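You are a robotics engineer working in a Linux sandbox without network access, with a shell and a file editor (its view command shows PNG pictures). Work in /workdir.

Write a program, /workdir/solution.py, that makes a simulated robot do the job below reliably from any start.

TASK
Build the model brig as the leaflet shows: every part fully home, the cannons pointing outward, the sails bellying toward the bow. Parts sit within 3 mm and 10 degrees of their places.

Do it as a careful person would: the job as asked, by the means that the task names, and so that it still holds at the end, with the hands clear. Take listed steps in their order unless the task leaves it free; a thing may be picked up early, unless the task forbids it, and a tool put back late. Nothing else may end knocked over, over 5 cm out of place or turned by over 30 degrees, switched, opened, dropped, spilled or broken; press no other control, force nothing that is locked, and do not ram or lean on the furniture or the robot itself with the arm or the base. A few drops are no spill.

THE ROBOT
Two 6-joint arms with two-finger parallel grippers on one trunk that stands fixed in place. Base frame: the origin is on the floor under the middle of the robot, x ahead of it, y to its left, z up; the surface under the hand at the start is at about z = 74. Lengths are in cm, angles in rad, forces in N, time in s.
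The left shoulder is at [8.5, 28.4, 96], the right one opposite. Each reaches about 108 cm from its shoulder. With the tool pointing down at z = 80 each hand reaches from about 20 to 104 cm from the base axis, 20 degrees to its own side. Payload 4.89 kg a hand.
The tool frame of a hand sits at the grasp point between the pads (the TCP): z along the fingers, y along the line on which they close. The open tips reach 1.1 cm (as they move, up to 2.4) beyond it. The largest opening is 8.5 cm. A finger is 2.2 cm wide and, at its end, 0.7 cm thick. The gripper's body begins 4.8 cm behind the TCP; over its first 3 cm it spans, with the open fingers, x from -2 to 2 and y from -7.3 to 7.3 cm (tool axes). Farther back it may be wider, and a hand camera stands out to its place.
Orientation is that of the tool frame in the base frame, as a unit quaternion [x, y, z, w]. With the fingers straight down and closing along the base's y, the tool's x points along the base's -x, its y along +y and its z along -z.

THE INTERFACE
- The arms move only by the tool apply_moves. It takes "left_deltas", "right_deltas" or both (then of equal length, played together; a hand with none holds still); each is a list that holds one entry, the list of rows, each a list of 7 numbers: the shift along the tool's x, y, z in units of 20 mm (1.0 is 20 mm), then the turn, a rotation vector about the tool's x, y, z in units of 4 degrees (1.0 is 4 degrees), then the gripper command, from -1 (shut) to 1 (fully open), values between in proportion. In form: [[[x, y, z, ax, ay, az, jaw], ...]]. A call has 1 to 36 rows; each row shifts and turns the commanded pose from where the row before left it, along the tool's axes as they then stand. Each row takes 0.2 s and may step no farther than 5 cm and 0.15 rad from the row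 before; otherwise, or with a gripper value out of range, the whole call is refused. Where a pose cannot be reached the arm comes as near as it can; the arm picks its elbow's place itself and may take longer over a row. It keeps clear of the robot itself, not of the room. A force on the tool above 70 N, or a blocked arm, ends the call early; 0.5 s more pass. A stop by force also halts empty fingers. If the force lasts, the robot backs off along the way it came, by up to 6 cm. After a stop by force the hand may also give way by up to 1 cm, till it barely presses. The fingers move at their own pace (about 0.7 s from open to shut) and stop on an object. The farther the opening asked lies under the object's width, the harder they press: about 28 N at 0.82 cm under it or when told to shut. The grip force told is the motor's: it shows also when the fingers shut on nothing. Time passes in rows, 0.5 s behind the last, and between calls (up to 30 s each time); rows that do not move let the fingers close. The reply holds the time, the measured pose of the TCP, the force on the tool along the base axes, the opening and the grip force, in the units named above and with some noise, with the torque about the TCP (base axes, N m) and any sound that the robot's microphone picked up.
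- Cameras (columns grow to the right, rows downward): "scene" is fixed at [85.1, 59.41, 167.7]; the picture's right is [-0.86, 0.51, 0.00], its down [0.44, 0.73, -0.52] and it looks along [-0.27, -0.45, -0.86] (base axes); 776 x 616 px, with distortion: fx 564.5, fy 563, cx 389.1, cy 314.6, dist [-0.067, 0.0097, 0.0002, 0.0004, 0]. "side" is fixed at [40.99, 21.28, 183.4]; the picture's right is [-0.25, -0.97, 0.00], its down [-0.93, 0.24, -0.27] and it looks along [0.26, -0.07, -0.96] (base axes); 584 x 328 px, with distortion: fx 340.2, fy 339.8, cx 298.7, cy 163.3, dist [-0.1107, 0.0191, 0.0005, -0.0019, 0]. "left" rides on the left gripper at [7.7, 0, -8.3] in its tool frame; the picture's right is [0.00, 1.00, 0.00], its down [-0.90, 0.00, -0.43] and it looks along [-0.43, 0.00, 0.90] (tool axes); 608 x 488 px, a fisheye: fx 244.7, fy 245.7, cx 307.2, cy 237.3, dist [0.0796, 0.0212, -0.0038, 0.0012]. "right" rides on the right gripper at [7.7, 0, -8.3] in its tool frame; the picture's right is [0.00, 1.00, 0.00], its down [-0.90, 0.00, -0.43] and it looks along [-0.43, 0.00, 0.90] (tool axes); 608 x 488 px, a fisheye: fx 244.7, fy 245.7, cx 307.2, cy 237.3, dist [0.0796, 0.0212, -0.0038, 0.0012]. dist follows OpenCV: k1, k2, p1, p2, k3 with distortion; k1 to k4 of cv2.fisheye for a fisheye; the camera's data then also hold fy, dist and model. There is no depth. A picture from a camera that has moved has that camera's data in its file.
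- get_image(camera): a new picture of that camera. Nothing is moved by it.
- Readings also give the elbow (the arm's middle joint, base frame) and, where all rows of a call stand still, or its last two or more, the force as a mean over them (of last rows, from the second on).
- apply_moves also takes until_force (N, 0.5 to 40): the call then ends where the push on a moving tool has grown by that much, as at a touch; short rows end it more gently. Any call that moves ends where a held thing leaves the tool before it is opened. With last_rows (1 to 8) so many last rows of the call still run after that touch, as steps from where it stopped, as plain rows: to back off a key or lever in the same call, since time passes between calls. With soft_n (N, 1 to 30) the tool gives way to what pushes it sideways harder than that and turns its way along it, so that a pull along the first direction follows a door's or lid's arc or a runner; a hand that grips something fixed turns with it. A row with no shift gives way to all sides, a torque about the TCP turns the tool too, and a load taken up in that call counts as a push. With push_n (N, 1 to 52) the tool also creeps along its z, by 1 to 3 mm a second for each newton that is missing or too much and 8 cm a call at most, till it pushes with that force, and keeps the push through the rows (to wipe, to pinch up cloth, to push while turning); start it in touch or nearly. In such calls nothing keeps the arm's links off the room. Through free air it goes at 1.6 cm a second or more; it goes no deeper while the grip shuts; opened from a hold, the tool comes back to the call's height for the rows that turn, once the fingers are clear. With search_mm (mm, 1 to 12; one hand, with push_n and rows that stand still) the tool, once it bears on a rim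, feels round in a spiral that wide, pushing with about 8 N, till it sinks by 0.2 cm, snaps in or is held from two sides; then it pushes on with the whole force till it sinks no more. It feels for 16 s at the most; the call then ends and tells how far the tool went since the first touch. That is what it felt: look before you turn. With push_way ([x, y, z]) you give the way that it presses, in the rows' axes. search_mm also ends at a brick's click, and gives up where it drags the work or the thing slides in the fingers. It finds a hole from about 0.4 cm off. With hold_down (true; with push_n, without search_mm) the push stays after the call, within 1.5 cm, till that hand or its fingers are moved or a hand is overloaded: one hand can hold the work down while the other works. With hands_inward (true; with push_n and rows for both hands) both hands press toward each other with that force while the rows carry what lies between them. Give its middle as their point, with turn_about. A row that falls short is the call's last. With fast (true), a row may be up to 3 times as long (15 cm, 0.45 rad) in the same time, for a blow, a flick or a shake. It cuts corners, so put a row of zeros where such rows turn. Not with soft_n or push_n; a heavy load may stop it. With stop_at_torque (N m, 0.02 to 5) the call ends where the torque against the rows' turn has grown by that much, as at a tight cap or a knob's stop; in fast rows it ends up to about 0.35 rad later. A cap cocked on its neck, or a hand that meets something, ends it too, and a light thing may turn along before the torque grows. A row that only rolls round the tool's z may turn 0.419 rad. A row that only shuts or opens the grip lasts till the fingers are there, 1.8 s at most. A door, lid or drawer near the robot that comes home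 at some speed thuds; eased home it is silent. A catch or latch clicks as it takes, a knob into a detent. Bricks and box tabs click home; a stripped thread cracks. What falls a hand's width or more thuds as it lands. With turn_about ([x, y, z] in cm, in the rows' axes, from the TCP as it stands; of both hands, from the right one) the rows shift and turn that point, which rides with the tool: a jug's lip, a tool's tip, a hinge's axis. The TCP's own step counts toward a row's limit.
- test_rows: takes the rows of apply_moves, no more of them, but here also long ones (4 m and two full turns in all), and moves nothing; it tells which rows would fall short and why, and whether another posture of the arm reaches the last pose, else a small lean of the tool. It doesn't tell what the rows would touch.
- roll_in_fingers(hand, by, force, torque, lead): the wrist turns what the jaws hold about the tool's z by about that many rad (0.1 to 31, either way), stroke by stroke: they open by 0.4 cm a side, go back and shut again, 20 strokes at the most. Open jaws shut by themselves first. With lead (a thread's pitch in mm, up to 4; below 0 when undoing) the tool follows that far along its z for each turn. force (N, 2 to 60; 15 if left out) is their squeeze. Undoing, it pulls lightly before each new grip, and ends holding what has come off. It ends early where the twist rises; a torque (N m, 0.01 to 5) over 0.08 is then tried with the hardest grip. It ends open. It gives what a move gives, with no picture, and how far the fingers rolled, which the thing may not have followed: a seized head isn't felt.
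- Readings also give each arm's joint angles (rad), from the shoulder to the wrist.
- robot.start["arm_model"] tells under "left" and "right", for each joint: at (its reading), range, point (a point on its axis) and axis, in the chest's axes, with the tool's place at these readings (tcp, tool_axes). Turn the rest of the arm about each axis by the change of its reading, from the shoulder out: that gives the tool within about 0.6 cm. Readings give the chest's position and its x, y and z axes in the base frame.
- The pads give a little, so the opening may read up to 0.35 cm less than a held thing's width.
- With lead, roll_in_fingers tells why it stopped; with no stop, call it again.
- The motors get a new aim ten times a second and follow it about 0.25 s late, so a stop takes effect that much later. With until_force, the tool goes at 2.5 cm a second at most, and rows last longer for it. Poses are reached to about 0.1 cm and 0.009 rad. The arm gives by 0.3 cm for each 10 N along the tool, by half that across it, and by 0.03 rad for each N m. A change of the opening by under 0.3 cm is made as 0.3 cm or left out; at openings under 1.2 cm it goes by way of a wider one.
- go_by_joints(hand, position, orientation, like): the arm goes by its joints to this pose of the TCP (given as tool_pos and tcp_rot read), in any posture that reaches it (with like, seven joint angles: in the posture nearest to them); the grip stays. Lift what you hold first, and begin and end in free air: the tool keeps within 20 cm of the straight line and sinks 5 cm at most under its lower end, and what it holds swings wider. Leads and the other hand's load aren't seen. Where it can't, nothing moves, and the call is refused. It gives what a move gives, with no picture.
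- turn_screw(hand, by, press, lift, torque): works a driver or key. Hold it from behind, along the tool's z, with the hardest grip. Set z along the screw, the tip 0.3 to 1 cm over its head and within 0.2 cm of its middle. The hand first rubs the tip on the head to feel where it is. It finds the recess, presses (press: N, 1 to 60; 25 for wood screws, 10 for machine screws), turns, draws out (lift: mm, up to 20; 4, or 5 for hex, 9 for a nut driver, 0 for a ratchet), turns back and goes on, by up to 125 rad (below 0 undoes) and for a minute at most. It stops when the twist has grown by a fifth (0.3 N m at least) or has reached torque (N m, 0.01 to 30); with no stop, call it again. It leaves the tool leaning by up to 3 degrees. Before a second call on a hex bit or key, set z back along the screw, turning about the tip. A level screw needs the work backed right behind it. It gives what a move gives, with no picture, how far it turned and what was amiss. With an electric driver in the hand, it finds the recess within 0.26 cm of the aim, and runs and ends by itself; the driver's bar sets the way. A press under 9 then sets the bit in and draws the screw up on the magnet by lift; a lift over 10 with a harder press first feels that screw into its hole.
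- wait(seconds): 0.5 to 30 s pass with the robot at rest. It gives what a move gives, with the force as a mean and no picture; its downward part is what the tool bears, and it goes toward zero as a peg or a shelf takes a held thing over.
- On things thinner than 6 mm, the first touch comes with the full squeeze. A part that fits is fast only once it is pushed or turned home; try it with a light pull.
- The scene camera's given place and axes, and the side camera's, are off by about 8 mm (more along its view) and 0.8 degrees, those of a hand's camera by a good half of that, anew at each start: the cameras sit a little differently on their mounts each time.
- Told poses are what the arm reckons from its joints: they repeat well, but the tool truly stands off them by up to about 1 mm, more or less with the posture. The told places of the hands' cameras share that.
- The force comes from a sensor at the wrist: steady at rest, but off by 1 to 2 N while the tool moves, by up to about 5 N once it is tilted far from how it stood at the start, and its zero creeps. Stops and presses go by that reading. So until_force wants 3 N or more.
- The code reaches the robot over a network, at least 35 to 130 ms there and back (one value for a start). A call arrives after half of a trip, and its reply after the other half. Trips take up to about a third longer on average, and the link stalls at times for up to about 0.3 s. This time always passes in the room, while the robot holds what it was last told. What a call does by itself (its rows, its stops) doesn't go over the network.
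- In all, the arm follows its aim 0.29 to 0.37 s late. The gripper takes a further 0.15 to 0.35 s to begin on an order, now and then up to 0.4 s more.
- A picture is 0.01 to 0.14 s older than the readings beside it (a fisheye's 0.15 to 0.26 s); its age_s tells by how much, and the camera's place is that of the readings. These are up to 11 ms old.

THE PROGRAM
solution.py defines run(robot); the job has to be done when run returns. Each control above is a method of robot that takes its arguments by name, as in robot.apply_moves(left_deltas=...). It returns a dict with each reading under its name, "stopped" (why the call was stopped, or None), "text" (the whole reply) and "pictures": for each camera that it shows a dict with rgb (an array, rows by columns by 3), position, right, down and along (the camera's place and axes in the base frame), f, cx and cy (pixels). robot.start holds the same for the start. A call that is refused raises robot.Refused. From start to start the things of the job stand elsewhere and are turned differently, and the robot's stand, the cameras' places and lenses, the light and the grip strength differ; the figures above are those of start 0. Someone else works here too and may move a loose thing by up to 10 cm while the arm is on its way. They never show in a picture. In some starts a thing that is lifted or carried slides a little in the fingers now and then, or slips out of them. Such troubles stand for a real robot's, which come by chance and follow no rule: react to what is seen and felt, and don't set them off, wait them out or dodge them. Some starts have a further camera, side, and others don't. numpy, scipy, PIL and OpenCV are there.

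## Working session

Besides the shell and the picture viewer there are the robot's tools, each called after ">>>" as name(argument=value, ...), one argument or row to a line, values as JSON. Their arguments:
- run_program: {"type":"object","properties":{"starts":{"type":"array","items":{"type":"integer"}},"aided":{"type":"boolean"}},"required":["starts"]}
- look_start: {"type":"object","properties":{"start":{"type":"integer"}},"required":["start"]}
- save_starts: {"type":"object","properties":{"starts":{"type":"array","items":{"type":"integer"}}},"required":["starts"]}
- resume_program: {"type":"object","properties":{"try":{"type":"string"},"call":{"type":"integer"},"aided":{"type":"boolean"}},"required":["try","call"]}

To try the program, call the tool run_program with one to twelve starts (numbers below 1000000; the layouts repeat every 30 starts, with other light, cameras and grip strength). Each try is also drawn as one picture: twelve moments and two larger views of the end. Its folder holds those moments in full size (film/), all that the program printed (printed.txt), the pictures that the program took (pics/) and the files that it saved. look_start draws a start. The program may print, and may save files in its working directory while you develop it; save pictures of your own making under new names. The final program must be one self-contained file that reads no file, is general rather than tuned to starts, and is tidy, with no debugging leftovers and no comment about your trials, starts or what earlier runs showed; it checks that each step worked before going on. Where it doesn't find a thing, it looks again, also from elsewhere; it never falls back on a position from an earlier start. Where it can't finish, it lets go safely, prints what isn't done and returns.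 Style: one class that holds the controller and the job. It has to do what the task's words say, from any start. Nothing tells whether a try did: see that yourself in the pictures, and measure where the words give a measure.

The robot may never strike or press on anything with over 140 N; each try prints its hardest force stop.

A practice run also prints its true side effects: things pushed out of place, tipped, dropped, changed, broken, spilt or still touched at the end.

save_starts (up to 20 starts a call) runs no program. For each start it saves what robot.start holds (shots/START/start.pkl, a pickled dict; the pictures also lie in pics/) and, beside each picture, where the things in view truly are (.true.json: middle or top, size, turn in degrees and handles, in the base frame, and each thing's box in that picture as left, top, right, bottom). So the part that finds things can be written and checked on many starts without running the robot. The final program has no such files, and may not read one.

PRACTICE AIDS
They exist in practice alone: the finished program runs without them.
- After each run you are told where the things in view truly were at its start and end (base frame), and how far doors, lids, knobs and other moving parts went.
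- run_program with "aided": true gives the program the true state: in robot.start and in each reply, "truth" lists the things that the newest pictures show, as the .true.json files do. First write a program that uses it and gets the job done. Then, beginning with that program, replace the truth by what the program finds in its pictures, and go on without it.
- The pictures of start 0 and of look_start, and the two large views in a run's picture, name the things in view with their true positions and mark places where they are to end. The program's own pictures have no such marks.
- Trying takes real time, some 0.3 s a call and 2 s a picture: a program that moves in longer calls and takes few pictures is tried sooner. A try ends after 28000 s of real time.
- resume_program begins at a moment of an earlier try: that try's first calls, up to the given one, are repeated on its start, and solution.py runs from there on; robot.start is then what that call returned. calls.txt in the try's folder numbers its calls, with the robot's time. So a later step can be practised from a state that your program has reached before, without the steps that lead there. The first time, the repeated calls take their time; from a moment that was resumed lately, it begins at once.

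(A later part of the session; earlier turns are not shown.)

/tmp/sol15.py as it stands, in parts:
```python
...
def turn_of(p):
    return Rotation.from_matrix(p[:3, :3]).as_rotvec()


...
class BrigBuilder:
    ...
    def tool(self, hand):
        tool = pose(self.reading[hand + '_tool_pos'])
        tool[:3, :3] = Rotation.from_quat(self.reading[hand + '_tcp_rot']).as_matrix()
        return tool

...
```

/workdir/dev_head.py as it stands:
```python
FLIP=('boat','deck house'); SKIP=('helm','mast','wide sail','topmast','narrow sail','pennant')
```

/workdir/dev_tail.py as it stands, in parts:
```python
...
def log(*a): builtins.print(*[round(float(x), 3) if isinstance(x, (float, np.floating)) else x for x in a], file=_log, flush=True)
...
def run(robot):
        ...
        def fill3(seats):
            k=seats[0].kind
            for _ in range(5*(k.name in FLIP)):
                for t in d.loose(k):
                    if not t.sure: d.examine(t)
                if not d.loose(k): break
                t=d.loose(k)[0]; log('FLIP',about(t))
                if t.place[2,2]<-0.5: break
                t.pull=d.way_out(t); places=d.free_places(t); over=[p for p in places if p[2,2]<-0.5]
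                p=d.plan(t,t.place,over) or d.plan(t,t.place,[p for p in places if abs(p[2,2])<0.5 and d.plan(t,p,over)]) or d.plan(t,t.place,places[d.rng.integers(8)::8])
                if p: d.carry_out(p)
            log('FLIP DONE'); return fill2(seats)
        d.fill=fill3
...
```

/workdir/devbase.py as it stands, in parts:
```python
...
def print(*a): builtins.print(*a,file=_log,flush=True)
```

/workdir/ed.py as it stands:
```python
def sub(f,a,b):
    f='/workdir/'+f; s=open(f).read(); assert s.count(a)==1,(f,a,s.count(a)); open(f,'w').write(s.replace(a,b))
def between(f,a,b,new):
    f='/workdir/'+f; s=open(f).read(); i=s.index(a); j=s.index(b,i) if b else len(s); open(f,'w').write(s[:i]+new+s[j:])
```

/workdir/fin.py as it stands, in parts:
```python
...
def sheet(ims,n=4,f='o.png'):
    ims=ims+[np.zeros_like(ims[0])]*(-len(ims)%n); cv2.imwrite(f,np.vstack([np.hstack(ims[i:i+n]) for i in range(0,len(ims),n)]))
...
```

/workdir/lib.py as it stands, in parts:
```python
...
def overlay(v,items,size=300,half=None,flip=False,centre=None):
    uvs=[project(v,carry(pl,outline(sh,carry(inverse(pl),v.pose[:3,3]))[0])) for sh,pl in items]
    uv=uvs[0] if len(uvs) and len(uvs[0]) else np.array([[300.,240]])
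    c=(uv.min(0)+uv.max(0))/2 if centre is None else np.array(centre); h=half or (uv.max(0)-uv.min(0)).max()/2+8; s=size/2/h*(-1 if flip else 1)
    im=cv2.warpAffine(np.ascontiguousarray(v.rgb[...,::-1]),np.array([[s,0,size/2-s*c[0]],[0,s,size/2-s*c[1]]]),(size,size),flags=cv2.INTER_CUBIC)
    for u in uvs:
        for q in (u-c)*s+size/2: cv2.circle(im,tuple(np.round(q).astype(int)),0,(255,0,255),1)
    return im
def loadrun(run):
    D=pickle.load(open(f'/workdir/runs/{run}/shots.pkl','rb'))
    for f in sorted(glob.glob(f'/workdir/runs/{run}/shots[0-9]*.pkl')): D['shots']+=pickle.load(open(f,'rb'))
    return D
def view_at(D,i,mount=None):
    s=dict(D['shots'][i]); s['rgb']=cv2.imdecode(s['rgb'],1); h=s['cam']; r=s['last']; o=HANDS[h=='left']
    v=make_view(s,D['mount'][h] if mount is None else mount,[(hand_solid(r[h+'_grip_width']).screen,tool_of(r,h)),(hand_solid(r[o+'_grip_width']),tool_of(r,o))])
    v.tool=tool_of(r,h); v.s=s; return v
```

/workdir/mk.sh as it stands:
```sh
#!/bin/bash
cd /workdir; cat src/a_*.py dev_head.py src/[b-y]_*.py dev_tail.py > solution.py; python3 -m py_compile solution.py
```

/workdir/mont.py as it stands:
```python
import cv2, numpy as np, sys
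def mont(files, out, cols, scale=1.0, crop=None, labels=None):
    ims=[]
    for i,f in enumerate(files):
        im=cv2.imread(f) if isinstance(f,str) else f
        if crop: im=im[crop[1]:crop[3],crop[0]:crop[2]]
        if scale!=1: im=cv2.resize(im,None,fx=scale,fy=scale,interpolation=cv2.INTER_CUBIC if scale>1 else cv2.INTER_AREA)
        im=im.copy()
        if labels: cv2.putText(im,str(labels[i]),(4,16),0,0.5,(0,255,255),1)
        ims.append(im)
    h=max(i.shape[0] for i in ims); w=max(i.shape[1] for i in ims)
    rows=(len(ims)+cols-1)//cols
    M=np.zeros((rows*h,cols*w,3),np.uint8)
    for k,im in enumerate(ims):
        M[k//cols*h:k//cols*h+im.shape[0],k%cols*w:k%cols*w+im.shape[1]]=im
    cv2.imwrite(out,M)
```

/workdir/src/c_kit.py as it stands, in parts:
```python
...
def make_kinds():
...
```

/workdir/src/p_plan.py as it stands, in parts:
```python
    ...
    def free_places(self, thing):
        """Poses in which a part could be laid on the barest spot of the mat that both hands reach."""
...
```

```bash
cd /workdir; python3 - <<'E'
from ed import sub
sub('dev_tail.py',"places=d.free_places(t); over","places=[p@v for p in d.free_places(t) for v in k.variants]; over")
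sub('dev_tail.py',"            log('FLIP DONE'); return","            if k.name in FLIP: log('FLIP DONE')\n            return")
E
echo "FLIP=('boat',); SKIP=('deck house','helm','mast','wide sail','topmast','narrow sail','pennant')" > dev_head.py; ./mk.sh
```

```text
(no output)
```

>>> run_program(
  starts=[1075,1076,1077,1078],
)

```text
start 1075: the program ran to its end; ended at 690 s after 322 calls; force stops 0; side effects: none; picture: runs/044_start1075/film.png
truly, at the start (base frame, cm): ship cannon middle [43.4, 41.6, 76.1], turned 53.0 degrees; ship cannon middle [37.0, -8.6, 75.3], turned 0.0 degrees; ship cannon middle [45.6, 3.2, 76.1], turned 164.0 degrees; ship cannon middle [50.3, 0.9, 76.1], turned 0.0 degrees; deck house middle [48.2, -11.7, 76.7], turned -101.0 degrees; ship boat middle [47.4, 11.4, 76.0], turned 99.0 degrees; ship helm middle [41.8, -5.0, 76.8], turned -136.0 degrees; thick mast middle [66.0, -32.0, 80.9], turned -90.0 degrees; wide sail middle [63.0, 36.2, 78.9], turned -90.0 degrees; topmast middle [52.8, -30.0, 79.5], turned -8.0 degrees; narrow sail middle [47.0, 36.2, 79.1], turned -90.0 degrees; pennant middle [41.0, -34.7, 76.8], turned -52.0 degrees; thick mast middle [66.0, -39.0, 80.9], turned -90.0 degrees; wide sail middle [63.0, 28.7, 78.9], turned -90.0 degrees; topmast middle [59.6, -37.2, 79.5], turned -81.0 degrees; narrow sail middle [47.0, 28.7, 79.1], turned -90.0 degrees
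truly, at the end (base frame, cm): ship cannon middle [56.3, -4.0, 82.9], turned -91.0 degrees; ship cannon middle [63.8, 4.5, 82.9], turned 90.0 degrees; ship cannon middle [63.8, -4.0, 82.9], turned 89.0 degrees; ship cannon middle [56.3, 4.5, 82.9], turned -90.0 degrees; deck house middle [48.2, -11.7, 76.7], turned -101.0 degrees; ship boat middle [60.0, 0.2, 82.8], turned 90.0 degrees; ship helm middle [41.8, -5.0, 76.8], turned -137.0 degrees; thick mast middle [66.0, -32.0, 80.9], turned -90.0 degrees; wide sail middle [63.0, 36.2, 78.9], turned -90.0 degrees; topmast middle [52.8, -30.0, 79.5], turned -8.0 degrees; narrow sail middle [47.0, 36.2, 79.1], turned -90.0 degrees; pennant middle [41.0, -34.7, 76.8], turned -52.0 degrees; thick mast middle [66.0, -39.0, 80.9], turned -90.0 degrees; wide sail middle [63.0, 28.7, 78.9], turned -90.0 degrees; topmast middle [59.6, -37.2, 79.5], turned -81.0 degrees; narrow sail middle [47.0, 28.7, 79.1], turned -90.0 degrees
Not fitted: deck house, helm, mast, mast, wide sail, wide sail, topmast, topmast, narrow sail, narrow sail, pennant, pennant

start 1076: the program ran to its end; ended at 623 s after 287 calls; force stops 0; side effects: none; picture: runs/044_start1076/film.png
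truly, at the start (base frame, cm): ship cannon middle [64.6, 44.4, 75.3], turned -48.0 degrees; ship cannon middle [58.5, 20.3, 76.1], turned 15.0 degrees; ship cannon middle [58.5, 9.9, 76.1], turned 75.0 degrees; ship cannon middle [54.9, 3.7, 76.1], turned -4.0 degrees; deck house middle [52.5, -19.2, 76.7], turned -57.0 degrees; ship boat middle [55.6, -4.7, 76.0], turned -103.0 degrees; ship helm middle [67.0, -44.1, 76.8], turned 92.0 degrees; thick mast middle [76.0, -32.0, 80.9], turned -90.0 degrees; wide sail middle [73.0, 36.2, 78.9], turned -90.0 degrees; topmast middle [81.5, -36.2, 79.5], turned -69.0 degrees; narrow sail middle [57.0, 36.2, 79.1], turned -90.0 degrees; pennant middle [59.7, -30.9, 76.8], turned -118.0 degrees; thick mast middle [76.0, -39.0, 80.9], turned -90.0 degrees; wide sail middle [73.0, 28.7, 78.9], turned -90.0 degrees; topmast middle [80.6, -30.0, 79.5], turned 117.0 degrees; narrow sail middle [57.0, 28.7, 79.1], turned -90.0 degrees
truly, at the end (base frame, cm): ship cannon middle [73.7, -3.9, 82.9], turned 90.0 degrees; ship cannon middle [66.3, 4.5, 82.9], turned -90.0 degrees; ship cannon middle [73.7, 4.6, 82.9], turned 90.0 degrees; ship cannon middle [66.3, -4.0, 82.9], turned -89.0 degrees; deck house middle [52.5, -19.2, 76.7], turned -57.0 degrees; ship boat middle [70.0, 0.3, 82.8], turned -90.0 degrees; ship helm middle [67.0, -44.1, 76.8], turned 92.0 degrees; thick mast middle [76.0, -32.0, 80.9], turned -90.0 degrees; wide sail middle [73.0, 36.2, 78.9], turned -90.0 degrees; topmast middle [81.5, -36.2, 79.5], turned -69.0 degrees; narrow sail middle [57.0, 36.2, 79.1], turned -90.0 degrees; pennant middle [59.7, -30.9, 76.8], turned -118.0 degrees; thick mast middle [76.0, -39.0, 80.9], turned -90.0 degrees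; wide sail middle [73.0, 28.7, 78.9], turned -90.0 degrees; topmast middle [80.6, -30.0, 79.5], turned 117.0 degrees; narrow sail middle [57.0, 28.7, 79.1], turned -90.0 degrees
Not fitted: deck house, helm, mast, mast, wide sail, wide sail, topmast, topmast, narrow sail, narrow sail, pennant, pennant

start 1077: the program ran to its end; ended at 685 s after 327 calls; force stops 0; side effects: none; picture: runs/044_start1077/film.png
truly, at the start (base frame, cm): ship cannon middle [65.6, 38.9, 76.1], turned 124.0 degrees; ship cannon middle [55.1, 22.2, 76.1], turned 171.0 degrees; ship cannon middle [66.9, 13.9, 76.1], turned -6.0 degrees; ship cannon middle [61.9, 18.0, 76.1], turned -63.0 degrees; deck house middle [64.8, -1.5, 76.7], turned -165.0 degrees; ship boat middle [64.8, 25.1, 76.0], turned 114.0 degrees; ship helm middle [56.6, -4.5, 76.8], turned -119.0 degrees; thick mast middle [81.0, -17.0, 80.9], turned -90.0 degrees; wide sail middle [78.0, 51.2, 78.9], turned -90.0 degrees; topmast middle [63.1, -11.1, 79.5], turned -94.0 degrees; narrow sail middle [62.0, 51.2, 79.1], turned -90.0 degrees; pennant middle [55.0, -25.8, 76.8], turned 82.0 degrees; thick mast middle [81.0, -24.0, 80.9], turned -90.0 degrees; wide sail middle [78.0, 43.7, 78.9], turned -90.0 degrees; topmast middle [55.2, -19.6, 79.5], turned 77.0 degrees; narrow sail middle [62.0, 43.7, 79.1], turned -90.0 degrees
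truly, at the end (base frame, cm): ship cannon middle [78.7, 19.5, 82.9], turned 91.0 degrees; ship cannon middle [71.3, 19.5, 82.9], turned -90.0 degrees; ship cannon middle [78.7, 11.0, 82.9], turned 90.0 degrees; ship cannon middle [71.3, 11.0, 82.9], turned -90.0 degrees; deck house middle [64.8, -1.5, 76.7], turned -165.0 degrees; ship boat middle [75.0, 15.2, 82.8], turned -90.0 degrees; ship helm middle [56.6, -4.5, 76.8], turned -119.0 degrees; thick mast middle [81.0, -17.0, 80.9], turned -90.0 degrees; wide sail middle [78.0, 51.2, 78.9], turned -90.0 degrees; topmast middle [63.1, -11.1, 79.5], turned -94.0 degrees; narrow sail middle [62.0, 51.2, 79.1], turned -90.0 degrees; pennant middle [55.0, -25.8, 76.8], turned 82.0 degrees; thick mast middle [81.0, -24.0, 80.9], turned -90.0 degrees; wide sail middle [78.0, 43.7, 78.9], turned -90.0 degrees; topmast middle [55.2, -19.6, 79.5], turned 77.0 degrees; narrow sail middle [62.0, 43.7, 79.1], turned -90.0 degrees
Not fitted: deck house, helm, mast, mast, wide sail, wide sail, topmast, topmast, narrow sail, narrow sail, pennant, pennant

start 1078: the program ran to its end; ended at 543 s after 255 calls; force stops 0; side effects: none; picture: runs/044_start1078/film.png
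truly, at the start (base frame, cm): ship cannon middle [52.5, -8.2, 75.9], turned 123.0 degrees; ship cannon middle [63.7, 36.4, 76.1], turned 13.0 degrees; ship cannon middle [60.7, 5.0, 76.1], turned -88.0 degrees; ship cannon middle [65.7, 0.7, 76.1], turned -84.0 degrees; deck house middle [63.1, -28.2, 76.7], turned 77.0 degrees; ship boat middle [61.5, -8.5, 76.0], turned -84.0 degrees; ship helm middle [55.3, -18.2, 76.8], turned 11.0 degrees; thick mast middle [81.0, -37.0, 80.9], turned -90.0 degrees; wide sail middle [78.0, 31.2, 78.9], turned -90.0 degrees; topmast middle [59.1, -48.1, 79.5], turned -171.0 degrees; narrow sail middle [62.0, 31.2, 79.1], turned -90.0 degrees; pennant middle [67.5, -34.7, 76.8], turned -41.0 degrees; thick mast middle [81.0, -44.0, 80.9], turned -90.0 degrees; wide sail middle [78.0, 23.7, 78.9], turned -90.0 degrees; topmast middle [86.0, -29.8, 79.5], turned -18.0 degrees; narrow sail middle [62.0, 23.7, 79.1], turned -90.0 degrees
truly, at the end (base frame, cm): ship cannon middle [78.7, -9.0, 82.9], turned 90.0 degrees; ship cannon middle [78.7, -0.5, 82.9], turned 90.0 degrees; ship cannon middle [71.3, -9.0, 82.9], turned -90.0 degrees; ship cannon middle [71.3, -0.5, 82.9], turned -90.0 degrees; deck house middle [63.1, -28.2, 76.7], turned 76.0 degrees; ship boat middle [75.0, -4.8, 82.8], turned -90.0 degrees; ship helm middle [55.3, -18.2, 76.8], turned 11.0 degrees; thick mast middle [81.0, -37.0, 80.9], turned -90.0 degrees; wide sail middle [78.0, 31.2, 78.9], turned -90.0 degrees; topmast middle [59.1, -48.1, 79.5], turned -171.0 degrees; narrow sail middle [62.0, 31.2, 79.1], turned -90.0 degrees; pennant middle [67.5, -34.7, 76.8], turned -42.0 degrees; thick mast middle [81.0, -44.0, 80.9], turned -90.0 degrees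; wide sail middle [78.0, 23.7, 78.9], turned -90.0 degrees; topmast middle [86.0, -29.8, 79.5], turned -18.0 degrees; narrow sail middle [62.0, 23.7, 79.1], turned -90.0 degrees
Not fitted: deck house, helm, mast, mast, wide sail, wide sail, topmast, topmast, narrow sail, narrow sail, pennant, pennant
```

```bash
cd /workdir; for s in 1075 1076 1077 1078; do echo "#### $s"; grep -E "=====|FLIP|FAILED|REFIND|RESCAN|NO ROUTE|GONE|PUSH|dragged" runs/044_start$s/log.txt | cut -c1-130; done; grep -A12 "===== boat SEAT" runs/043_start1071/log.txt | cut -c1-170 | head -50
```

```text
#### 1075
===== cannon SEAT [45.46  2.39 74.81] [ -0.   -0.  -15.2] right cost 0.63 w 1.6 3.2 2.5 tool [0.   0.   3.15] [ 127.3 -127.3    0.
dragged 0.108
===== cannon SEAT [42.88 42.16 74.82] [   0.     0.  -126.7] left cost 0.65 w 1.6 3.2 2.5 tool [0.   0.   3.15] [127.3 127.3   0. 
dragged 0.025
===== cannon SEAT [37.04 -7.83 74.01] [   0.    -0.  -179.3] left cost 0.819 w 1.6 3.2 2.5 tool [0.  0.  3.4] [ 127.3 -127.3    0.
dragged 0.166
===== cannon RELAY [50.36  1.63 74.8 ] [ -0.   -0.  179.2] right cost 2.798 w 4.1 5.7 5.0 tool [0.   0.7  3.64] [  0. 180.   0.] c
===== cannon SEAT [ 45.45 -21.89  74.82] [ 0.  -0.   0.2] right cost 0.646 w 1.6 3.2 2.5 tool [0.   0.   3.15] [127.3 127.3   0. ]
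FAILED cannon
===== cannon SEAT [ 45.46 -22.23  74.82] [ 0.  -0.   1.1] left cost 0.653 w 1.6 3.2 2.5 tool [0.   0.   3.15] [127.3 127.3   0. ] 
dragged 0.053
FLIP boat [47.43 11.4  74.82] [-0.   0.  98.8] up 1.00 sc 30 sh 0.58 sure
===== boat RELAY [47.43 11.4  74.82] [-0.   0.  98.8] left cost 4.451 w 5.9 7.5 6.8 tool [0.   1.3  2.89] [100.8 100.8 -41.8] cpu 
RESCAN
FAILED boat
FLIP boat [42.52 11.33 77.23] [-125.2 -128.3    2.5] up -1.00 sc 42 sh 0.42 sure
FLIP DONE
===== boat RELAY [42.52 11.33 77.23] [-125.2 -128.3    2.5] right cost 5.551 w 3.6 5.2 4.5 tool [ 0.   -1.74 -0.82] [-35.2 -35.2 -
===== boat RELAY [45.56 14.27 75.71] [-85.1  -1.   -0.7] left cost 4.732 w 5.9 7.5 6.8 tool [ 0.   -1.47  2.72] [-100.8  100.8   4
===== boat SEAT [45.67 15.63 74.8 ] [ -0.1  -0.1 135.1] left cost 0.108 w 2.2 3.8 3.1 tool [0.   0.   3.73] [180.   0.   0.] cpu 1
dragged 0.011
FLIP DONE
#### 1076
===== cannon SEAT [57.66 10.07 74.81] [   0.    -0.  -103.7] left cost 0.646 w 1.6 3.2 2.5 tool [0.   0.   3.15] [ 127.3 -127.3   
dragged 0.066
===== cannon SEAT [54.95  4.49 74.8 ] [  0.    0.  174.6] right cost 0.653 w 1.6 3.2 2.5 tool [0.   0.   3.15] [127.3 127.3   0. ]
dragged 0.136
===== cannon SEAT [58.28 21.09 74.82] [  -0.    -0.  -164.8] left cost 0.661 w 1.6 3.2 2.5 tool [0.   0.   3.15] [127.3 127.3   0.
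dragged 0.021
===== cannon SEAT [65.21 44.92 74.03] [ -0.   0. 132.] left cost 0.923 w 1.6 3.2 2.5 tool [0.  0.  3.4] [ 127.3 -127.3    0. ] cpu
dragged 0.023
FLIP boat [55.62 -4.68 74.8 ] [ 0.   0.  77.3] up 1.00 sc 32 sh 0.76 sure
===== boat RELAY [55.62 -4.68 74.8 ] [ 0.   0.  77.3] left cost 4.469 w 5.9 7.5 6.8 tool [0.   1.12 3.07] [100.8 100.8 -41.8] cpu 
FLIP boat [55.48 -2.16 75.63] [-82.3  -0.2   0.6] up 0.13 sc 42 sh 0.47 sure
===== boat RELAY [55.48 -2.16 75.63] [-82.3  -0.2   0.6] right cost 5.415 w 3.6 5.2 4.5 tool [ 0.   -1.74 -0.82] [-35.2 -35.2 -84.
FLIP boat [55.62 -0.86 77.12] [154.4  91.7   0.7] up -1.00 sc 41 sh 0.53 sure
FLIP DONE
===== boat RELAY [55.62 -0.86 77.12] [154.4  91.7   0.7] right cost 5.348 w 3.6 5.2 4.5 tool [ 0.   -2.14 -0.66] [-46.7  46.7  80.
===== boat RELAY [55.39 -2.48 75.64] [-81.9  -0.1   0.2] left cost 4.392 w 5.9 7.5 6.8 tool [ 0.   -1.01  3.2 ] [-110.4  110.4   2
GONE ['boat [55.39 -2.48 75.64] [-81.9  -0.1   0.2] up 0.14 sc 40 sh 0.46 sure']
RESCAN
FAILED boat
===== boat RELAY [ 57.65 -10.87  75.68] [-83.4   2.7  -3.4] right cost 2.908 w 5.9 7.5 6.8 tool [ 0.   -1.33  1.95] [-69.3 -69.3 -
===== boat RELAY [56.81 -0.89 75.65] [-63.7 -64.2  73.1] left cost 4.404 w 5.9 7.5 6.8 tool [ 0.   -1.01  3.2 ] [-110.4  110.4   2
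===== boat SEAT [55.49 -0.94 74.83] [-0.  -0.  45.1] right cost 0.129 w 2.2 3.8 3.1 tool [0.   0.   3.73] [  0. 180.   0.] cpu 106
dragged 0.065
FLIP DONE
#### 1077
===== cannon SEAT [62.59 18.47 74.81] [  0.    0.  116.1] left cost 0.64 w 1.6 3.2 2.5 tool [0.   0.   3.15] [127.3 127.3   0. ] c
dragged 0.019
===== cannon SEAT [54.99 21.46 74.81] [ 0.   0.  -9.8] left cost 0.642 w 1.6 3.2 2.5 tool [0.   0.   3.15] [127.3 127.3   0. ] cpu
dragged 0.037
===== cannon SEAT [64.88 38.49 74.82] [  0.   -0.  -55.1] left cost 0.986 w 1.6 2.4 2.5 tool [ 0.   -0.5   3.15] [ 127.3 -127.3   
dragged 0.077
===== cannon RELAY [66.96 14.74 74.81] [ -0.  -0. 173.] left cost 3.006 w 4.1 5.7 5.0 tool [0.5  0.7  3.64] [180.   0.   0.] cpu 3
===== cannon SEAT [60.5   9.72 74.84] [ 0.  -0.  45.3] left cost 0.709 w 1.6 3.2 2.5 tool [0.   0.   3.15] [ 127.3 -127.3    0. ] 
dragged 0.033
FLIP boat [64.81 25.16 74.79] [  0.    0.  114.4] up 1.00 sc 30 sh 0.78 sure
===== boat RELAY [64.81 25.16 74.79] [  0.    0.  114.4] left cost 4.465 w 5.9 7.5 6.8 tool [0.   1.12 3.07] [100.8 100.8 -41.8] c
FLIP boat [60.5   8.6  75.63] [-81.7  -0.6   0.5] up 0.14 sc 44 sh 0.52 sure
===== boat RELAY [60.5   8.6  75.63] [-81.7  -0.6   0.5] left cost 2.921 w 5.9 7.5 6.8 tool [ 0.   -1.33  1.95] [-69.3  69.3  69.3
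FLIP boat [59.5  10.69 75.61] [ -37.2   91.5 -107.7] up 0.16 sc 47 sh 0.50 sure
===== boat RELAY [59.5  10.69 75.61] [ -37.2   91.5 -107.7] left cost 5.438 w 3.6 5.2 4.5 tool [ 0.   -1.74 -0.82] [-35.2 -35.2 -8
RESCAN
FLIP boat [60.35 11.5  74.81] [-0.   0.  46.3] up 1.00 sc 37 sh 0.79 sure
===== boat RELAY [60.35 11.5  74.81] [-0.   0.  46.3] right cost 4.243 w 5.9 7.5 6.8 tool [0.   1.37 2.74] [ 90.7 -90.7  52.4] cpu
FLIP boat [60.48 11.03 75.72] [   1.3  121.  -132.1] up 0.09 sc 45 sh 0.46 sure
===== boat RELAY [60.48 11.03 75.72] [   1.3  121.  -132.1] left cost 5.348 w 3.6 5.2 4.5 tool [ 0.   -1.74 -0.82] [-35.2 -35.2 -8
FLIP DONE
===== boat RELAY [60.6   9.49 77.17] [175.3  24.9  -2.8] left cost 5.395 w 3.6 5.2 4.5 tool [ 0.   -2.14 -0.66] [-46.7  46.7  80.9
RESCAN
===== boat RELAY [62.1   9.99 75.66] [ -26.4 -104.2  117.6] left cost 4.599 w 5.9 7.5 6.8 tool [ 0.   -1.3   2.89] [-100.8  100.8 
===== boat SEAT [60.48  9.62 74.84] [-0.  -0.  44.8] left cost 0.136 w 2.2 3.8 3.1 tool [0.   0.   3.73] [  0. 180.   0.] cpu 109.
dragged 0.055
FLIP DONE
#### 1078
===== cannon SEAT [61.52  4.97 74.81] [ 0.  -0.  91.8] right cost 0.661 w 1.6 3.2 2.5 tool [0.   0.   3.15] [127.3 127.3   0. ] cp
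dragged 0.07
===== cannon SEAT [66.57  0.8  74.8 ] [-0.  0. 96.] right cost 0.685 w 1.6 3.2 2.5 tool [0.   0.   3.15] [127.3 127.3   0. ] cpu 3
dragged 0.071
===== cannon SEAT [63.57 37.19 74.82] [  -0.   -0. -166.] left cost 0.745 w 1.6 3.2 2.5 tool [0.   0.   3.15] [ 127.3 -127.3    0.
dragged 0.05
===== cannon SEAT [52.4  -8.7  74.65] [ 12.2 -24.  -54.3] right cost 0.913 w 1.6 3.2 2.5 tool [0.   0.   3.15] [ 127.3 -127.3    0
dragged 0.041
FLIP boat [61.55 -8.48 74.8 ] [ 0.   0.  96.1] up 1.00 sc 35 sh 0.69 sure
===== boat RELAY [61.55 -8.48 74.8 ] [ 0.   0.  96.1] left cost 4.481 w 5.9 7.5 6.8 tool [0.   1.3  2.89] [100.8 100.8 -41.8] cpu 
FLIP boat [60.52  9.46 75.71] [-83.7  -1.2   0.3] up 0.11 sc 42 sh 0.44 sure
===== boat RELAY [60.52  9.46 75.71] [-83.7  -1.2   0.3] right cost 5.385 w 3.6 5.2 4.5 tool [ 0.   -1.74 -0.82] [-35.2 -35.2 -84.
FLIP boat [60.62 10.67 77.13] [106.5 144.    2.4] up -1.00 sc 41 sh 0.48 sure
FLIP DONE
===== boat RELAY [60.62 10.67 77.13] [106.5 144.    2.4] right cost 5.616 w 3.6 5.2 4.5 tool [ 0.   -1.74 -0.82] [-35.2 -35.2 -84.
===== boat RELAY [60.53  9.13 75.7 ] [-82.6   0.1  -0.3] left cost 4.528 w 5.9 7.5 6.8 tool [ 0.   -1.12  3.07] [-100.8  100.8   4
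===== boat SEAT [60.52 10.71 74.84] [-0.  -0.  44.7] right cost 0.166 w 2.2 3.8 3.1 tool [0.   0.   3.73] [  0. 180.   0.] cpu 81.
dragged 0.023
FLIP DONE
===== boat SEAT [50.52 14.04 74.86] [-0.  -0.  45.1] left cost 0.103 w 2.2 3.8 3.1 tool [0.   0.   3.73] [  0. 180.   0.] cpu 57.378
  [253] t=467 l 7  [50.49 14.01 84.64] F [0.0, 0.5, 0.3] w 3.84 
  [254] picture 68 left
approach 0.799 [-0.05 -0.03  0.  ] [ 0.  0. -0.]
  [255] t=470 l 15 {'until_force': 8} [50.46 13.99 78.44] F [0.1, 0.4, 0.8] w 3.84 
  [256] t=472 l 1  [50.47 13.99 78.44] F [-0.1, 0.5, 0.9] w 2.21 
  [257] t=474 l 5  [50.45 14.02 80.49] F [0.0, 0.2, 0.1] w 2.21 
  [258] t=475 l 3  [51.89 14.07 80.46] F [-0.3, -0.3, -0.8] w 2.21 
  [259] t=478 l 27  [56.14 14.39 91.51] F [-0.5, 0.4, 0.3] w 0.0 stopped in row 11 (left hand): the held thing left the tool; the commanded pose is now the measured one
SOUND heard thud
SET_DOWN
  [260] t=479 l 1  [56.12 14.39 91.49] F [-0.2, 0.2, 0.2] w 0.0 
  [261] t=480 l 1  [56.12 14.39 91.49] F [-0.3, 0.5, 0.5] w 0.0 
--
===== boat SEAT [50.48 14.04 74.84] [-0.  -0.   0.6] left cost 0.087 w 2.2 3.8 3.1 tool [0.   0.   3.73] [  0. 180.   0.] cpu 75.494
  [300] t=558 l 10  [50.5  14.04 84.57] F [-0.2, 0.5, 0.3] w 3.81 
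  [301] picture 81 left
approach 0.78 [-0.02 -0.02  0.01] [ 0.  -0.  -0.2]
  [302] t=562 l 13 {'until_force': 8} [50.39 14.04 78.51] F [0.0, -0.4, 0.6] w 3.81 
  [303] t=563 l 1  [50.39 14.03 78.51] F [0.3, 0.0, 0.5] w 2.21 
  [304] t=565 l 5  [50.38 14.02 80.5 ] F [-0.3, 0.3, -0.6] w 2.21 
  [305] t=566 l 3  [51.94 14.12 80.49] F [-0.3, 0.1, 0.3] w 2.21 
  [306] t=572 l 22  [65.02 15.36 87.38] F [-0.2, 0.5, 0.7] w 2.21 
  [307] picture 82 left
load [0 0 0] 0.72 [0 0 2] 0.61 [ 0  0 -1] 0.61
refit_load 0 shift [ 0.03 -0.03 -0.01] turn [ 0.09 -0.16  0.08]
rims 124 0.86 [ 0.03 -0.    0.   -0.   -0.   -0.  ]
```

```bash
cd /workdir; grep -A22 "===== boat RELAY.*w 3.6" runs/044_start1077/log.txt | cut -c1-170; echo; echo; grep -A22 "===== cannon SEAT \[ 45.45" runs/044_start1075/log.txt | cut -c1-170
```

```text
===== boat RELAY [59.5  10.69 75.61] [ -37.2   91.5 -107.7] left cost 5.438 w 3.6 5.2 4.5 tool [ 0.   -1.74 -0.82] [-35.2 -35.2 -84.9] cpu 61.304
  [192] t=390 l 17  [55.27 14.89 80.68] F [-1.8, 1.2, 0.7] w 5.28 
  [193] picture 53 left
approach 0.435 [ 0.   -0.01  0.01] [-0.1 -0.   0. ]
  [194] t=393 l 13 {'until_force': 8} [58.79 11.44 77.2 ] F [-2.9, 2.0, 0.2] w 5.28 
  [195] t=395 l 1  [58.79 11.46 77.22] F [-2.8, 2.7, 1.6] w 3.6 
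  [196] t=397 l 5  [58.81 11.46 79.15] F [-2.4, 1.7, -0.5] w 3.6 
  [197] t=399 l 3  [60.29 11.43 79.21] F [-3.0, 1.8, 0.0] w 3.6 
SET_DOWN
  [198] t=400 l 1  [60.28 11.43 79.21] F [-3.0, 1.6, -0.2] w 3.6 
  [199] t=401 l 28  [60.19 11.38 82.19] F [-2.7, 1.8, -0.7] w 0.0 stopped in row 4 (left hand): the held thing left the tool; the commanded pose is now the measured one
  [200] t=402 l 1  [60.19 11.38 82.18] F [-2.2, 1.7, -0.7] w 0.0 
  [201] t=403 l 1  [60.19 11.38 82.18] F [-2.1, 1.8, -0.7] w 0.0 
  [202] t=404 l 1  [60.19 11.38 82.18] F [-2.2, 1.7, -0.9] w 4.0 
RESCAN
  [203] t=406 l 5  [60.16 11.36 93.12] F [-2.3, 2.0, -0.2] w 4.0 
  [204] t=410 l 17  [58.81  8.67 93.91] F [-1.0, 0.8, -0.6] w 4.0 
  [205] picture 54 left
  [206] t=413 l 7  [73.04 10.06 92.45] F [-0.6, 0.3, -0.5] w 4.0 
  [207] picture 55 left
  [208] t=417 l 17  [73.04 12.65 92.49] F [-0.4, -0.3, -0.4] w 4.0 
  [209] picture 56 left
  [210] t=419 l 7  [58.77 14.18 93.84] F [-1.1, 0.7, -0.2] w 4.0 
--
===== boat RELAY [60.48 11.03 75.72] [   1.3  121.  -132.1] left cost 5.348 w 3.6 5.2 4.5 tool [ 0.   -1.74 -0.82] [-35.2 -35.2 -84.9] cpu 74.434
  [234] t=480 r 20  [ 37.96 -62.04 105.83] F [-0.2, 0.1, -0.5] w 6.8 
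  [235] t=484 l 15  [60.3  16.54 81.25] F [-0.5, 0.7, 0.7] w 5.2 
  [236] picture 63 left
approach 0.439 [ 0.   -0.02  0.01] [0.  0.  0.1]
  [237] t=488 l 13 {'until_force': 8} [60.43 12.01 77.47] F [-1.2, 1.1, 0.4] w 5.2 
  [238] t=489 l 1  [60.43 12.02 77.48] F [-1.1, 0.8, 0.8] w 3.6 
  [239] t=491 l 5  [60.46 12.03 79.46] F [-0.6, 0.5, -0.8] w 3.6 
  [240] t=492 l 2  [61.5  12.03 79.45] F [-1.1, 0.5, 0.2] w 3.6 
SET_DOWN
  [241] t=493 l 1  [61.5  12.04 79.46] F [-1.2, 0.3, 0.2] w 3.6 
  [242] t=500 l 27  [59.9  11.43 79.59] F [-1.4, 1.1, 1.2] w 3.6 
  [243] picture 64 left
load [0 0 3] 0.46 [0 0 0] 0.43 [1 0 3] 0.39
refit_load 0 shift [ 0.19 -0.01  0.11] turn [-0.02  8.71  0.06]
  [244] t=503 l 3  [59.96 11.43 78.93] F [-1.3, 0.6, 0.4] w 3.6 
  [245] t=505 l 6  [59.94 11.45 78.98] F [-1.2, 0.8, 0.6] w 3.6 
  [246] t=506 l 1  [59.94 11.44 78.99] F [-1.1, 1.1, 0.4] w 3.6 
  [247] t=508 l 13 {'until_force': 4} [59.95 11.54 77.93] F [-0.7, 0.5, 1.2] w 3.6 stopped in row 8 (left hand): the force on the tool changed by as much as was asked; th
  [248] t=509 l 1  [59.95 11.54 77.92] F [-1.3, 0.9, 0.9] w 4.48 
  [249] t=511 l 5  [58.59 16.11 81.5 ] F [-1.7, 0.7, 0.1] w 4.48 
FLIP DONE
EXAMINE
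--
===== boat RELAY [60.6   9.49 77.17] [175.3  24.9  -2.8] left cost 5.395 w 3.6 5.2 4.5 tool [ 0.   -2.14 -0.66] [-46.7  46.7  80.9] cpu 89.878
  [256] t=535 l 16  [58.6  16.78 80.45] F [-0.8, 0.3, 1.4] w 5.2 
  [257] picture 68 left
approach 0.576 [-0.02  0.02 -0.04] [ 0.3  0.5 -0.1]
  [258] t=539 l 15 {'until_force': 8} [60.01 11.59 77.77] F [-1.8, 1.6, 0.6] w 5.2 
  [259] t=541 l 1  [60.02 11.54 77.77] F [-1.4, 1.0, 1.3] w 3.64 
  [260] t=543 l 5  [60.03 11.55 79.72] F [-1.2, 0.6, -0.4] w 3.6 
  [261] t=544 l 2  [61.02 11.56 79.72] F [-1.7, 1.1, 0.4] w 3.6 
SET_DOWN
  [262] t=545 l 1  [61.02 11.56 79.71] F [-1.9, 1.4, 0.4] w 3.6 
  [263] t=552 l 31  [60.49 11.74 79.23] F [-0.4, 0.5, 0.6] w 3.6 
  [264] picture 69 left
load [0 0 0] 0.50 [0 1 0] 0.45 [-1  1  0] 0.43
refit_load 0 shift [0.14 0.02 0.01] turn [-0.07 -0.72  0.37]
  [265] t=555 l 2  [60.47 11.75 78.85] F [-0.3, 1.0, 0.9] w 0.0 stopped in row 2 (left hand): the held thing left the tool; the commanded pose is now the measured one
  [266] t=557 l 6  [60.49 11.76 78.83] F [-0.6, 0.5, 0.6] w 0.0 
  [267] t=559 l 6  [60.43 11.67 78.85] F [-0.2, 0.7, 2.3] w 0.0 
  [268] t=560 l 1  [60.43 11.67 78.85] F [-0.3, 0.6, 2.3] w 0.0 
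  [269] t=562 l 1  [60.42 11.67 78.84] F [-0.6, 0.3, 0.5] w 4.0 
RESCAN
  [270] t=564 l 6  [60.39 11.64 93.08] F [-1.1, 0.3, 0.1] w 4.0 
  [271] t=568 l 17  [59.01  8.89 93.86] F [-1.4, 1.4, -0.6] w 4.0 
  [272] picture 70 left


===== cannon SEAT [ 45.45 -21.89  74.82] [ 0.  -0.   0.2] right cost 0.646 w 1.6 3.2 2.5 tool [0.   0.   3.15] [127.3 127.3   0. ] cpu 47.838
  [147] t=310 r 21  [ 45.43 -21.9   84.04] F [0.0, -0.2, 0.5] w 3.2 
  [148] picture 44 right
approach 0.596 [-0.02  0.02 -0.  ] [-0.   0.  -0.2]
  [149] t=314 r 15 {'until_force': 8} [ 45.44 -21.87  77.91] F [0.3, -0.7, 1.5] w 3.2 
  [150] t=315 r 1  [ 45.44 -21.87  77.92] F [0.3, -0.5, 2.0] w 1.6 
  [151] t=317 r 5  [ 45.44 -21.86  79.95] F [0.8, -0.1, 0.0] w 1.6 
  [152] t=318 r 3  [ 46.94 -21.89  79.89] F [-0.1, -0.6, 1.2] w 1.6 
  [153] t=324 r 22  [57.02  4.54 86.84] F [0.4, -0.6, 1.5] w 1.6 
  [154] picture 45 right
load [0 0 0] 0.53 [0 1 0] 0.43 [ 0  1 -1] 0.41
refit_load 0 shift [ 0.12 -0.04  0.01] turn [-0.01  0.53  0.2 ]
rims 177 0.908 [-0.04  0.06  0.    0.   -0.   -0.  ]
  [155] t=327 r 4  [57.23  4.56 85.76] F [0.3, -1.1, 4.2] w 1.6 
  [156] t=329 r 6  [57.21  4.56 85.75] F [-0.8, -1.8, 7.2] w 1.6 
  [157] t=330 r 14 {'until_force': 6} [57.21  4.56 85.74] F [0.5, -0.2, 2.1] w 1.6 stopped in row 5 (right hand): the force on the tool changed by as much as was asked; t
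touch 1.022
  [158] t=337 r 2 {'push_n': 12, 'search_mm': 3} [57.02  4.47 85.24] F [1.3, 0.3, 1.9] w 1.6 stopped in row 2 (right hand): it sank and bears again, or is held from two s
searched 0.517
  [159] t=339 r 2 {'push_n': 15} [57.03  4.49 85.23] F [-1.3, -1.2, 13.7] w 1.6 
  [160] t=340 r 2 {'push_n': 2} [57.03  4.48 85.24] F [0.6, -0.1, 1.2] w 1.6 
  [161] picture 46 right
load [0 0 0] 0.46 [ 1  0 -4] 0.41 [0 1 0] 0.38
```

```bash
cd /workdir; grep -A75 "===== cannon SEAT \[ 45.45" runs/044_start1075/log.txt | cut -c1-130 | tail -53; cat lib.py | tail -22; cat devlib.py | head -40
```

```text
refit_load 0 shift [0.2  0.04 0.  ] turn [-0.11  0.77  0.29]
pushed 15 0.524
  [162] t=343 r 5  [57.03  4.49 86.83] F [0.2, -0.3, 0.5] w 1.6 
  [163] t=344 r 3  [57.33  4.51 87.81] F [0.6, -0.3, 0.6] w 1.6 
  [164] picture 47 right
load [0 0 0] 0.42 [ 0  0 -4] 0.38 [ 0  0 -2] 0.36
refit_load 0 shift [-0.06  0.    0.  ] turn [ 0.01 -0.97 -0.48]
rims 210 0.912 [-0.02  0.    0.    0.   -0.    0.  ]
  [165] t=348 r 6  [57.25  4.52 85.73] F [-0.2, -0.6, 2.4] w 1.6 
  [166] t=350 r 5  [57.35  4.51 85.75] F [0.1, -1.3, 4.5] w 1.6 
  [167] t=351 r 14 {'until_force': 6} [57.36  4.52 85.75] F [0.8, -0.8, 1.5] w 1.6 stopped in row 4 (right hand): the force on the
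touch 1.021
  [168] t=368 r 2 {'push_n': 12, 'search_mm': 5} [57.69  4.62 85.75] F [-5.6, -9.6, 9.7] w 1.6 
searched 1.028
  [169] t=369 r 2 {'push_n': 15} [57.74  4.64 85.75] F [-6.6, -11.5, 15.7] w 1.6 
  [170] t=371 r 2 {'push_n': 2} [57.86  4.85 85.83] F [0.4, -0.5, 1.5] w 1.6 
  [171] picture 48 right
load [0 0 0] 0.39 [0 1 0] 0.36 [0 1 1] 0.33
refit_load 0 shift [ 0.09 -0.01  0.  ] turn [ 0.04  0.45 -0.3 ]
pushed 15 1.098
  [172] t=374 r 4  [57.86  4.85 86.77] F [0.5, -0.5, 0.6] w 1.6 
  [173] t=375 r 3  [57.39  4.52 88.85] F [0.1, -0.5, 0.2] w 1.6 
  [174] picture 49 right
load [0 0 0] 0.48 [-1  0  0] 0.39 [ 0  0 -4] 0.38
refit_load 0 shift [-0.06  0.01 -0.  ] turn [ 0.02  0.07 -0.18]
rims 227 0.924 [ 0.01  0.    0.    0.   -0.   -0.  ]
  [175] t=379 r 8  [57.38  4.57 85.74] F [0.7, -0.9, 2.6] w 1.6 
  [176] t=381 r 5  [57.3   4.54 85.7 ] F [0.2, -1.5, 4.6] w 1.6 
  [177] t=383 r 5  [57.35  4.52 85.69] F [-0.2, -0.7, 5.3] w 1.6 
  [178] t=384 r 13 {'until_force': 6} [57.35  4.52 85.69] F [0.9, -0.2, 1.0] w 1.6 stopped in row 4 (right hand): the force on the
touch 0.953
  [179] t=390 r 2 {'push_n': 12, 'search_mm': 5} [57.23  4.4  85.7 ] F [0.8, 0.1, 1.2] w 1.6 stopped in row 2 (right hand): it san
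searched 0.995
  [180] t=391 r 2 {'push_n': 15} [57.23  4.43 85.69] F [-2.4, -2.2, 15.6] w 1.6 
  [181] t=392 r 2 {'push_n': 2} [57.25  4.4  85.7 ] F [0.4, 2.4, 3.1] w 1.6 
  [182] picture 50 right
load [0 0 0] 0.54 [ 0  0 -1] 0.41 [0 0 1] 0.41
refit_load 0 shift [ 0.04 -0.01 -0.  ] turn [-0.04  0.76  0.41]
pushed 15 0.984
  [183] t=395 r 4  [57.24  4.37 86.78] F [0.1, -0.4, 0.4] w 1.6 
  [184] t=396 r 3  [57.3   4.51 89.86] F [1.0, -0.7, 0.2] w 1.6 
  [185] picture 51 right
load [0 0 0] 0.49 [ 0  1 -1] 0.41 [ 0  1 -2] 0.40
refit_load 0 shift [0.01 0.01 0.  ] turn [0.02 0.25 0.01]
rims 239 0.925 [ 0.01  0.    0.    0.   -0.    0.  ]
  [186] t=401 r 10  [57.36  4.54 85.68] F [-0.1, -1.7, 3.6] w 1.6 
  [187] t=403 r 5  [57.35  4.53 85.67] F [-0.5, -0.7, 4.3] w 1.6 
  [188] t=404 r 13 {'until_force': 6} [57.35  4.53 85.67] F [0.2, 0.2, 1.8] w 1.6 stopped in row 4 (right hand): the force on the 
touch 0.929
  [189] t=410 r 2 {'push_n': 12, 'search_mm': 7} [57.23  4.44 85.68] F [0.4, 0.2, 3.1] w 1.6 stopped in row 2 (right hand): it san
searched 0.963
  [190] t=411 r 2 {'push_n': 15} [57.23  4.46 85.68] F [-2.4, -1.6, 14.1] w 1.6 
  [191] t=412 r 2 {'push_n': 2} [57.24  4.45 85.68] F [0.8, -0.2, 2.2] w 1.6 
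exec(''.join(open(f).read() for f in sorted(glob.glob('/workdir/src/[a-y]_*.py'))))
from mont import mont
np.set_printoptions(precision=3,suppress=True,linewidth=160)
def load(run): return pickle.load(open(f'/workdir/runs/{run}/shots.pkl','rb'))
def tool_of(r,h):
    p=pose(r[h+'_tool_pos']); p[:3,:3]=Rotation.from_quat(r[h+'_tcp_rot']).as_matrix(); return p
def overlay(v,items,size=300,half=None,flip=False,centre=None):
    uvs=[project(v,carry(pl,outline(sh,carry(inverse(pl),v.pose[:3,3]))[0])) for sh,pl in items]
    uv=uvs[0] if len(uvs) and len(uvs[0]) else np.array([[300.,240]])
    c=(uv.min(0)+uv.max(0))/2 if centre is None else np.array(centre); h=half or (uv.max(0)-uv.min(0)).max()/2+8; s=size/2/h*(-1 if flip else 1)
    im=cv2.warpAffine(np.ascontiguousarray(v.rgb[...,::-1]),np.array([[s,0,size/2-s*c[0]],[0,s,size/2-s*c[1]]]),(size,size),flags=cv2.INTER_CUBIC)
    for u in uvs:
        for q in (u-c)*s+size/2: cv2.circle(im,tuple(np.round(q).astype(int)),0,(255,0,255),1)
    return im
def loadrun(run):
    D=pickle.load(open(f'/workdir/runs/{run}/shots.pkl','rb'))
    for f in sorted(glob.glob(f'/workdir/runs/{run}/shots[0-9]*.pkl')): D['shots']+=pickle.load(open(f,'rb'))
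    return D
def view_at(D,i,mount=None):
    s=dict(D['shots'][i]); s['rgb']=cv2.imdecode(s['rgb'],1); h=s['cam']; r=s['last']; o=HANDS[h=='left']
    v=make_view(s,D['mount'][h] if mount is None else mount,[(hand_solid(r[h+'_grip_width']).screen,tool_of(r,h)),(hand_solid(r[o+'_grip_width']),tool_of(r,o))])
    v.tool=tool_of(r,h); v.s=s; return v
from lib import *
NAMES={'ship cannon':'cannon','ship boat':'boat','ship helm':'helm','thick mast':'mast'}
def all_truth(k):
    out={}
    for f in glob.glob(f'/workdir/shots/{k}/pics/*.true.json'):
        for x in json.load(open(f))['things']: out[x['name'],tuple(x['centre'])]=x
    return list(out.values())
def truth_place(x):
    n=NAMES.get(x['name'],x['name']); c=x['centre']; z=x['foot_top_z'][0]; p=pose((c[0],c[1],z))@spin(Z,x['yaw'])
    if n=='cannon': p=p@spin(Z,180)@pose((0,-0.75,0))
    if n=='pennant': p=p@pose((-1.3,0,0))
    if 'sail' in n:
        p=p@pose((-0.8,0,0)); p[2,3]=x['foot_top_z'][1]-1.72
    return n,p
def fake_world(b,tr):
    b.mat=Record(place=b.hull.place@pose((1.5,-4.5,-7.3)),half=np.array([44,18.]))
    for x in tr:
        n,p=truth_place(x); k=b.kinds[n]
        if x['tilt']>10: 
            b.add(Record(kind=None,shape=make_shape([(box(5,5,0,3),'red')],0.5),place=p,loose=False)); continue
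        b.add(Record(kind=k,shape=k.shape,place=p,loose=True,resting=True))
        if k.stand: b.add(Record(kind=None,shape=k.stand.shape,place=p@k.stand.place,loose=False))
    b.add(Record(kind=None,shape=make_shape([(box(0.2,70,0,30),'white')],1.0),place=pose(b.hull.place[:3,3]+(15,-5,-8))@spin(Y,30),loose=False))
```

```bash
cd /workdir; cat > t83.py <<'E'
from fin import *
D=loadrun(sys.argv[1]); kinds=make_kinds(); ims=[]
for i in eval(sys.argv[2]):
    v=view_at(D,i); L=v.s['load']
    items=[(kinds[L[0]].shape,v.tool@L[1])] if L else []
    if L: print(i,L[1][:3,3],np.degrees(turn_of(L[1])))
    ims.append(overlay(v,[],400,half=75,centre=(307,310 if L else 270)))
    ims.append(overlay(v,items,400,half=75,centre=(307,310 if L else 270)))
sheet(ims,4)
E
python3 t83.py 044_start1075 "[44,45,46,47,50,51]"
```

```text
45 [-0.006  0.     3.098] [127.199 127.199   0.178]
46 [ 0.117 -0.038  3.104] [-126.876 -127.314    0.423]
47 [0.318 0.004 3.109] [-126.222 -127.299    1.385]
50 [0.294 0.007 3.112] [-127.478 -126.425    0.806]
51 [ 0.335 -0.004  3.112] [-126.661 -126.525    1.692]
```

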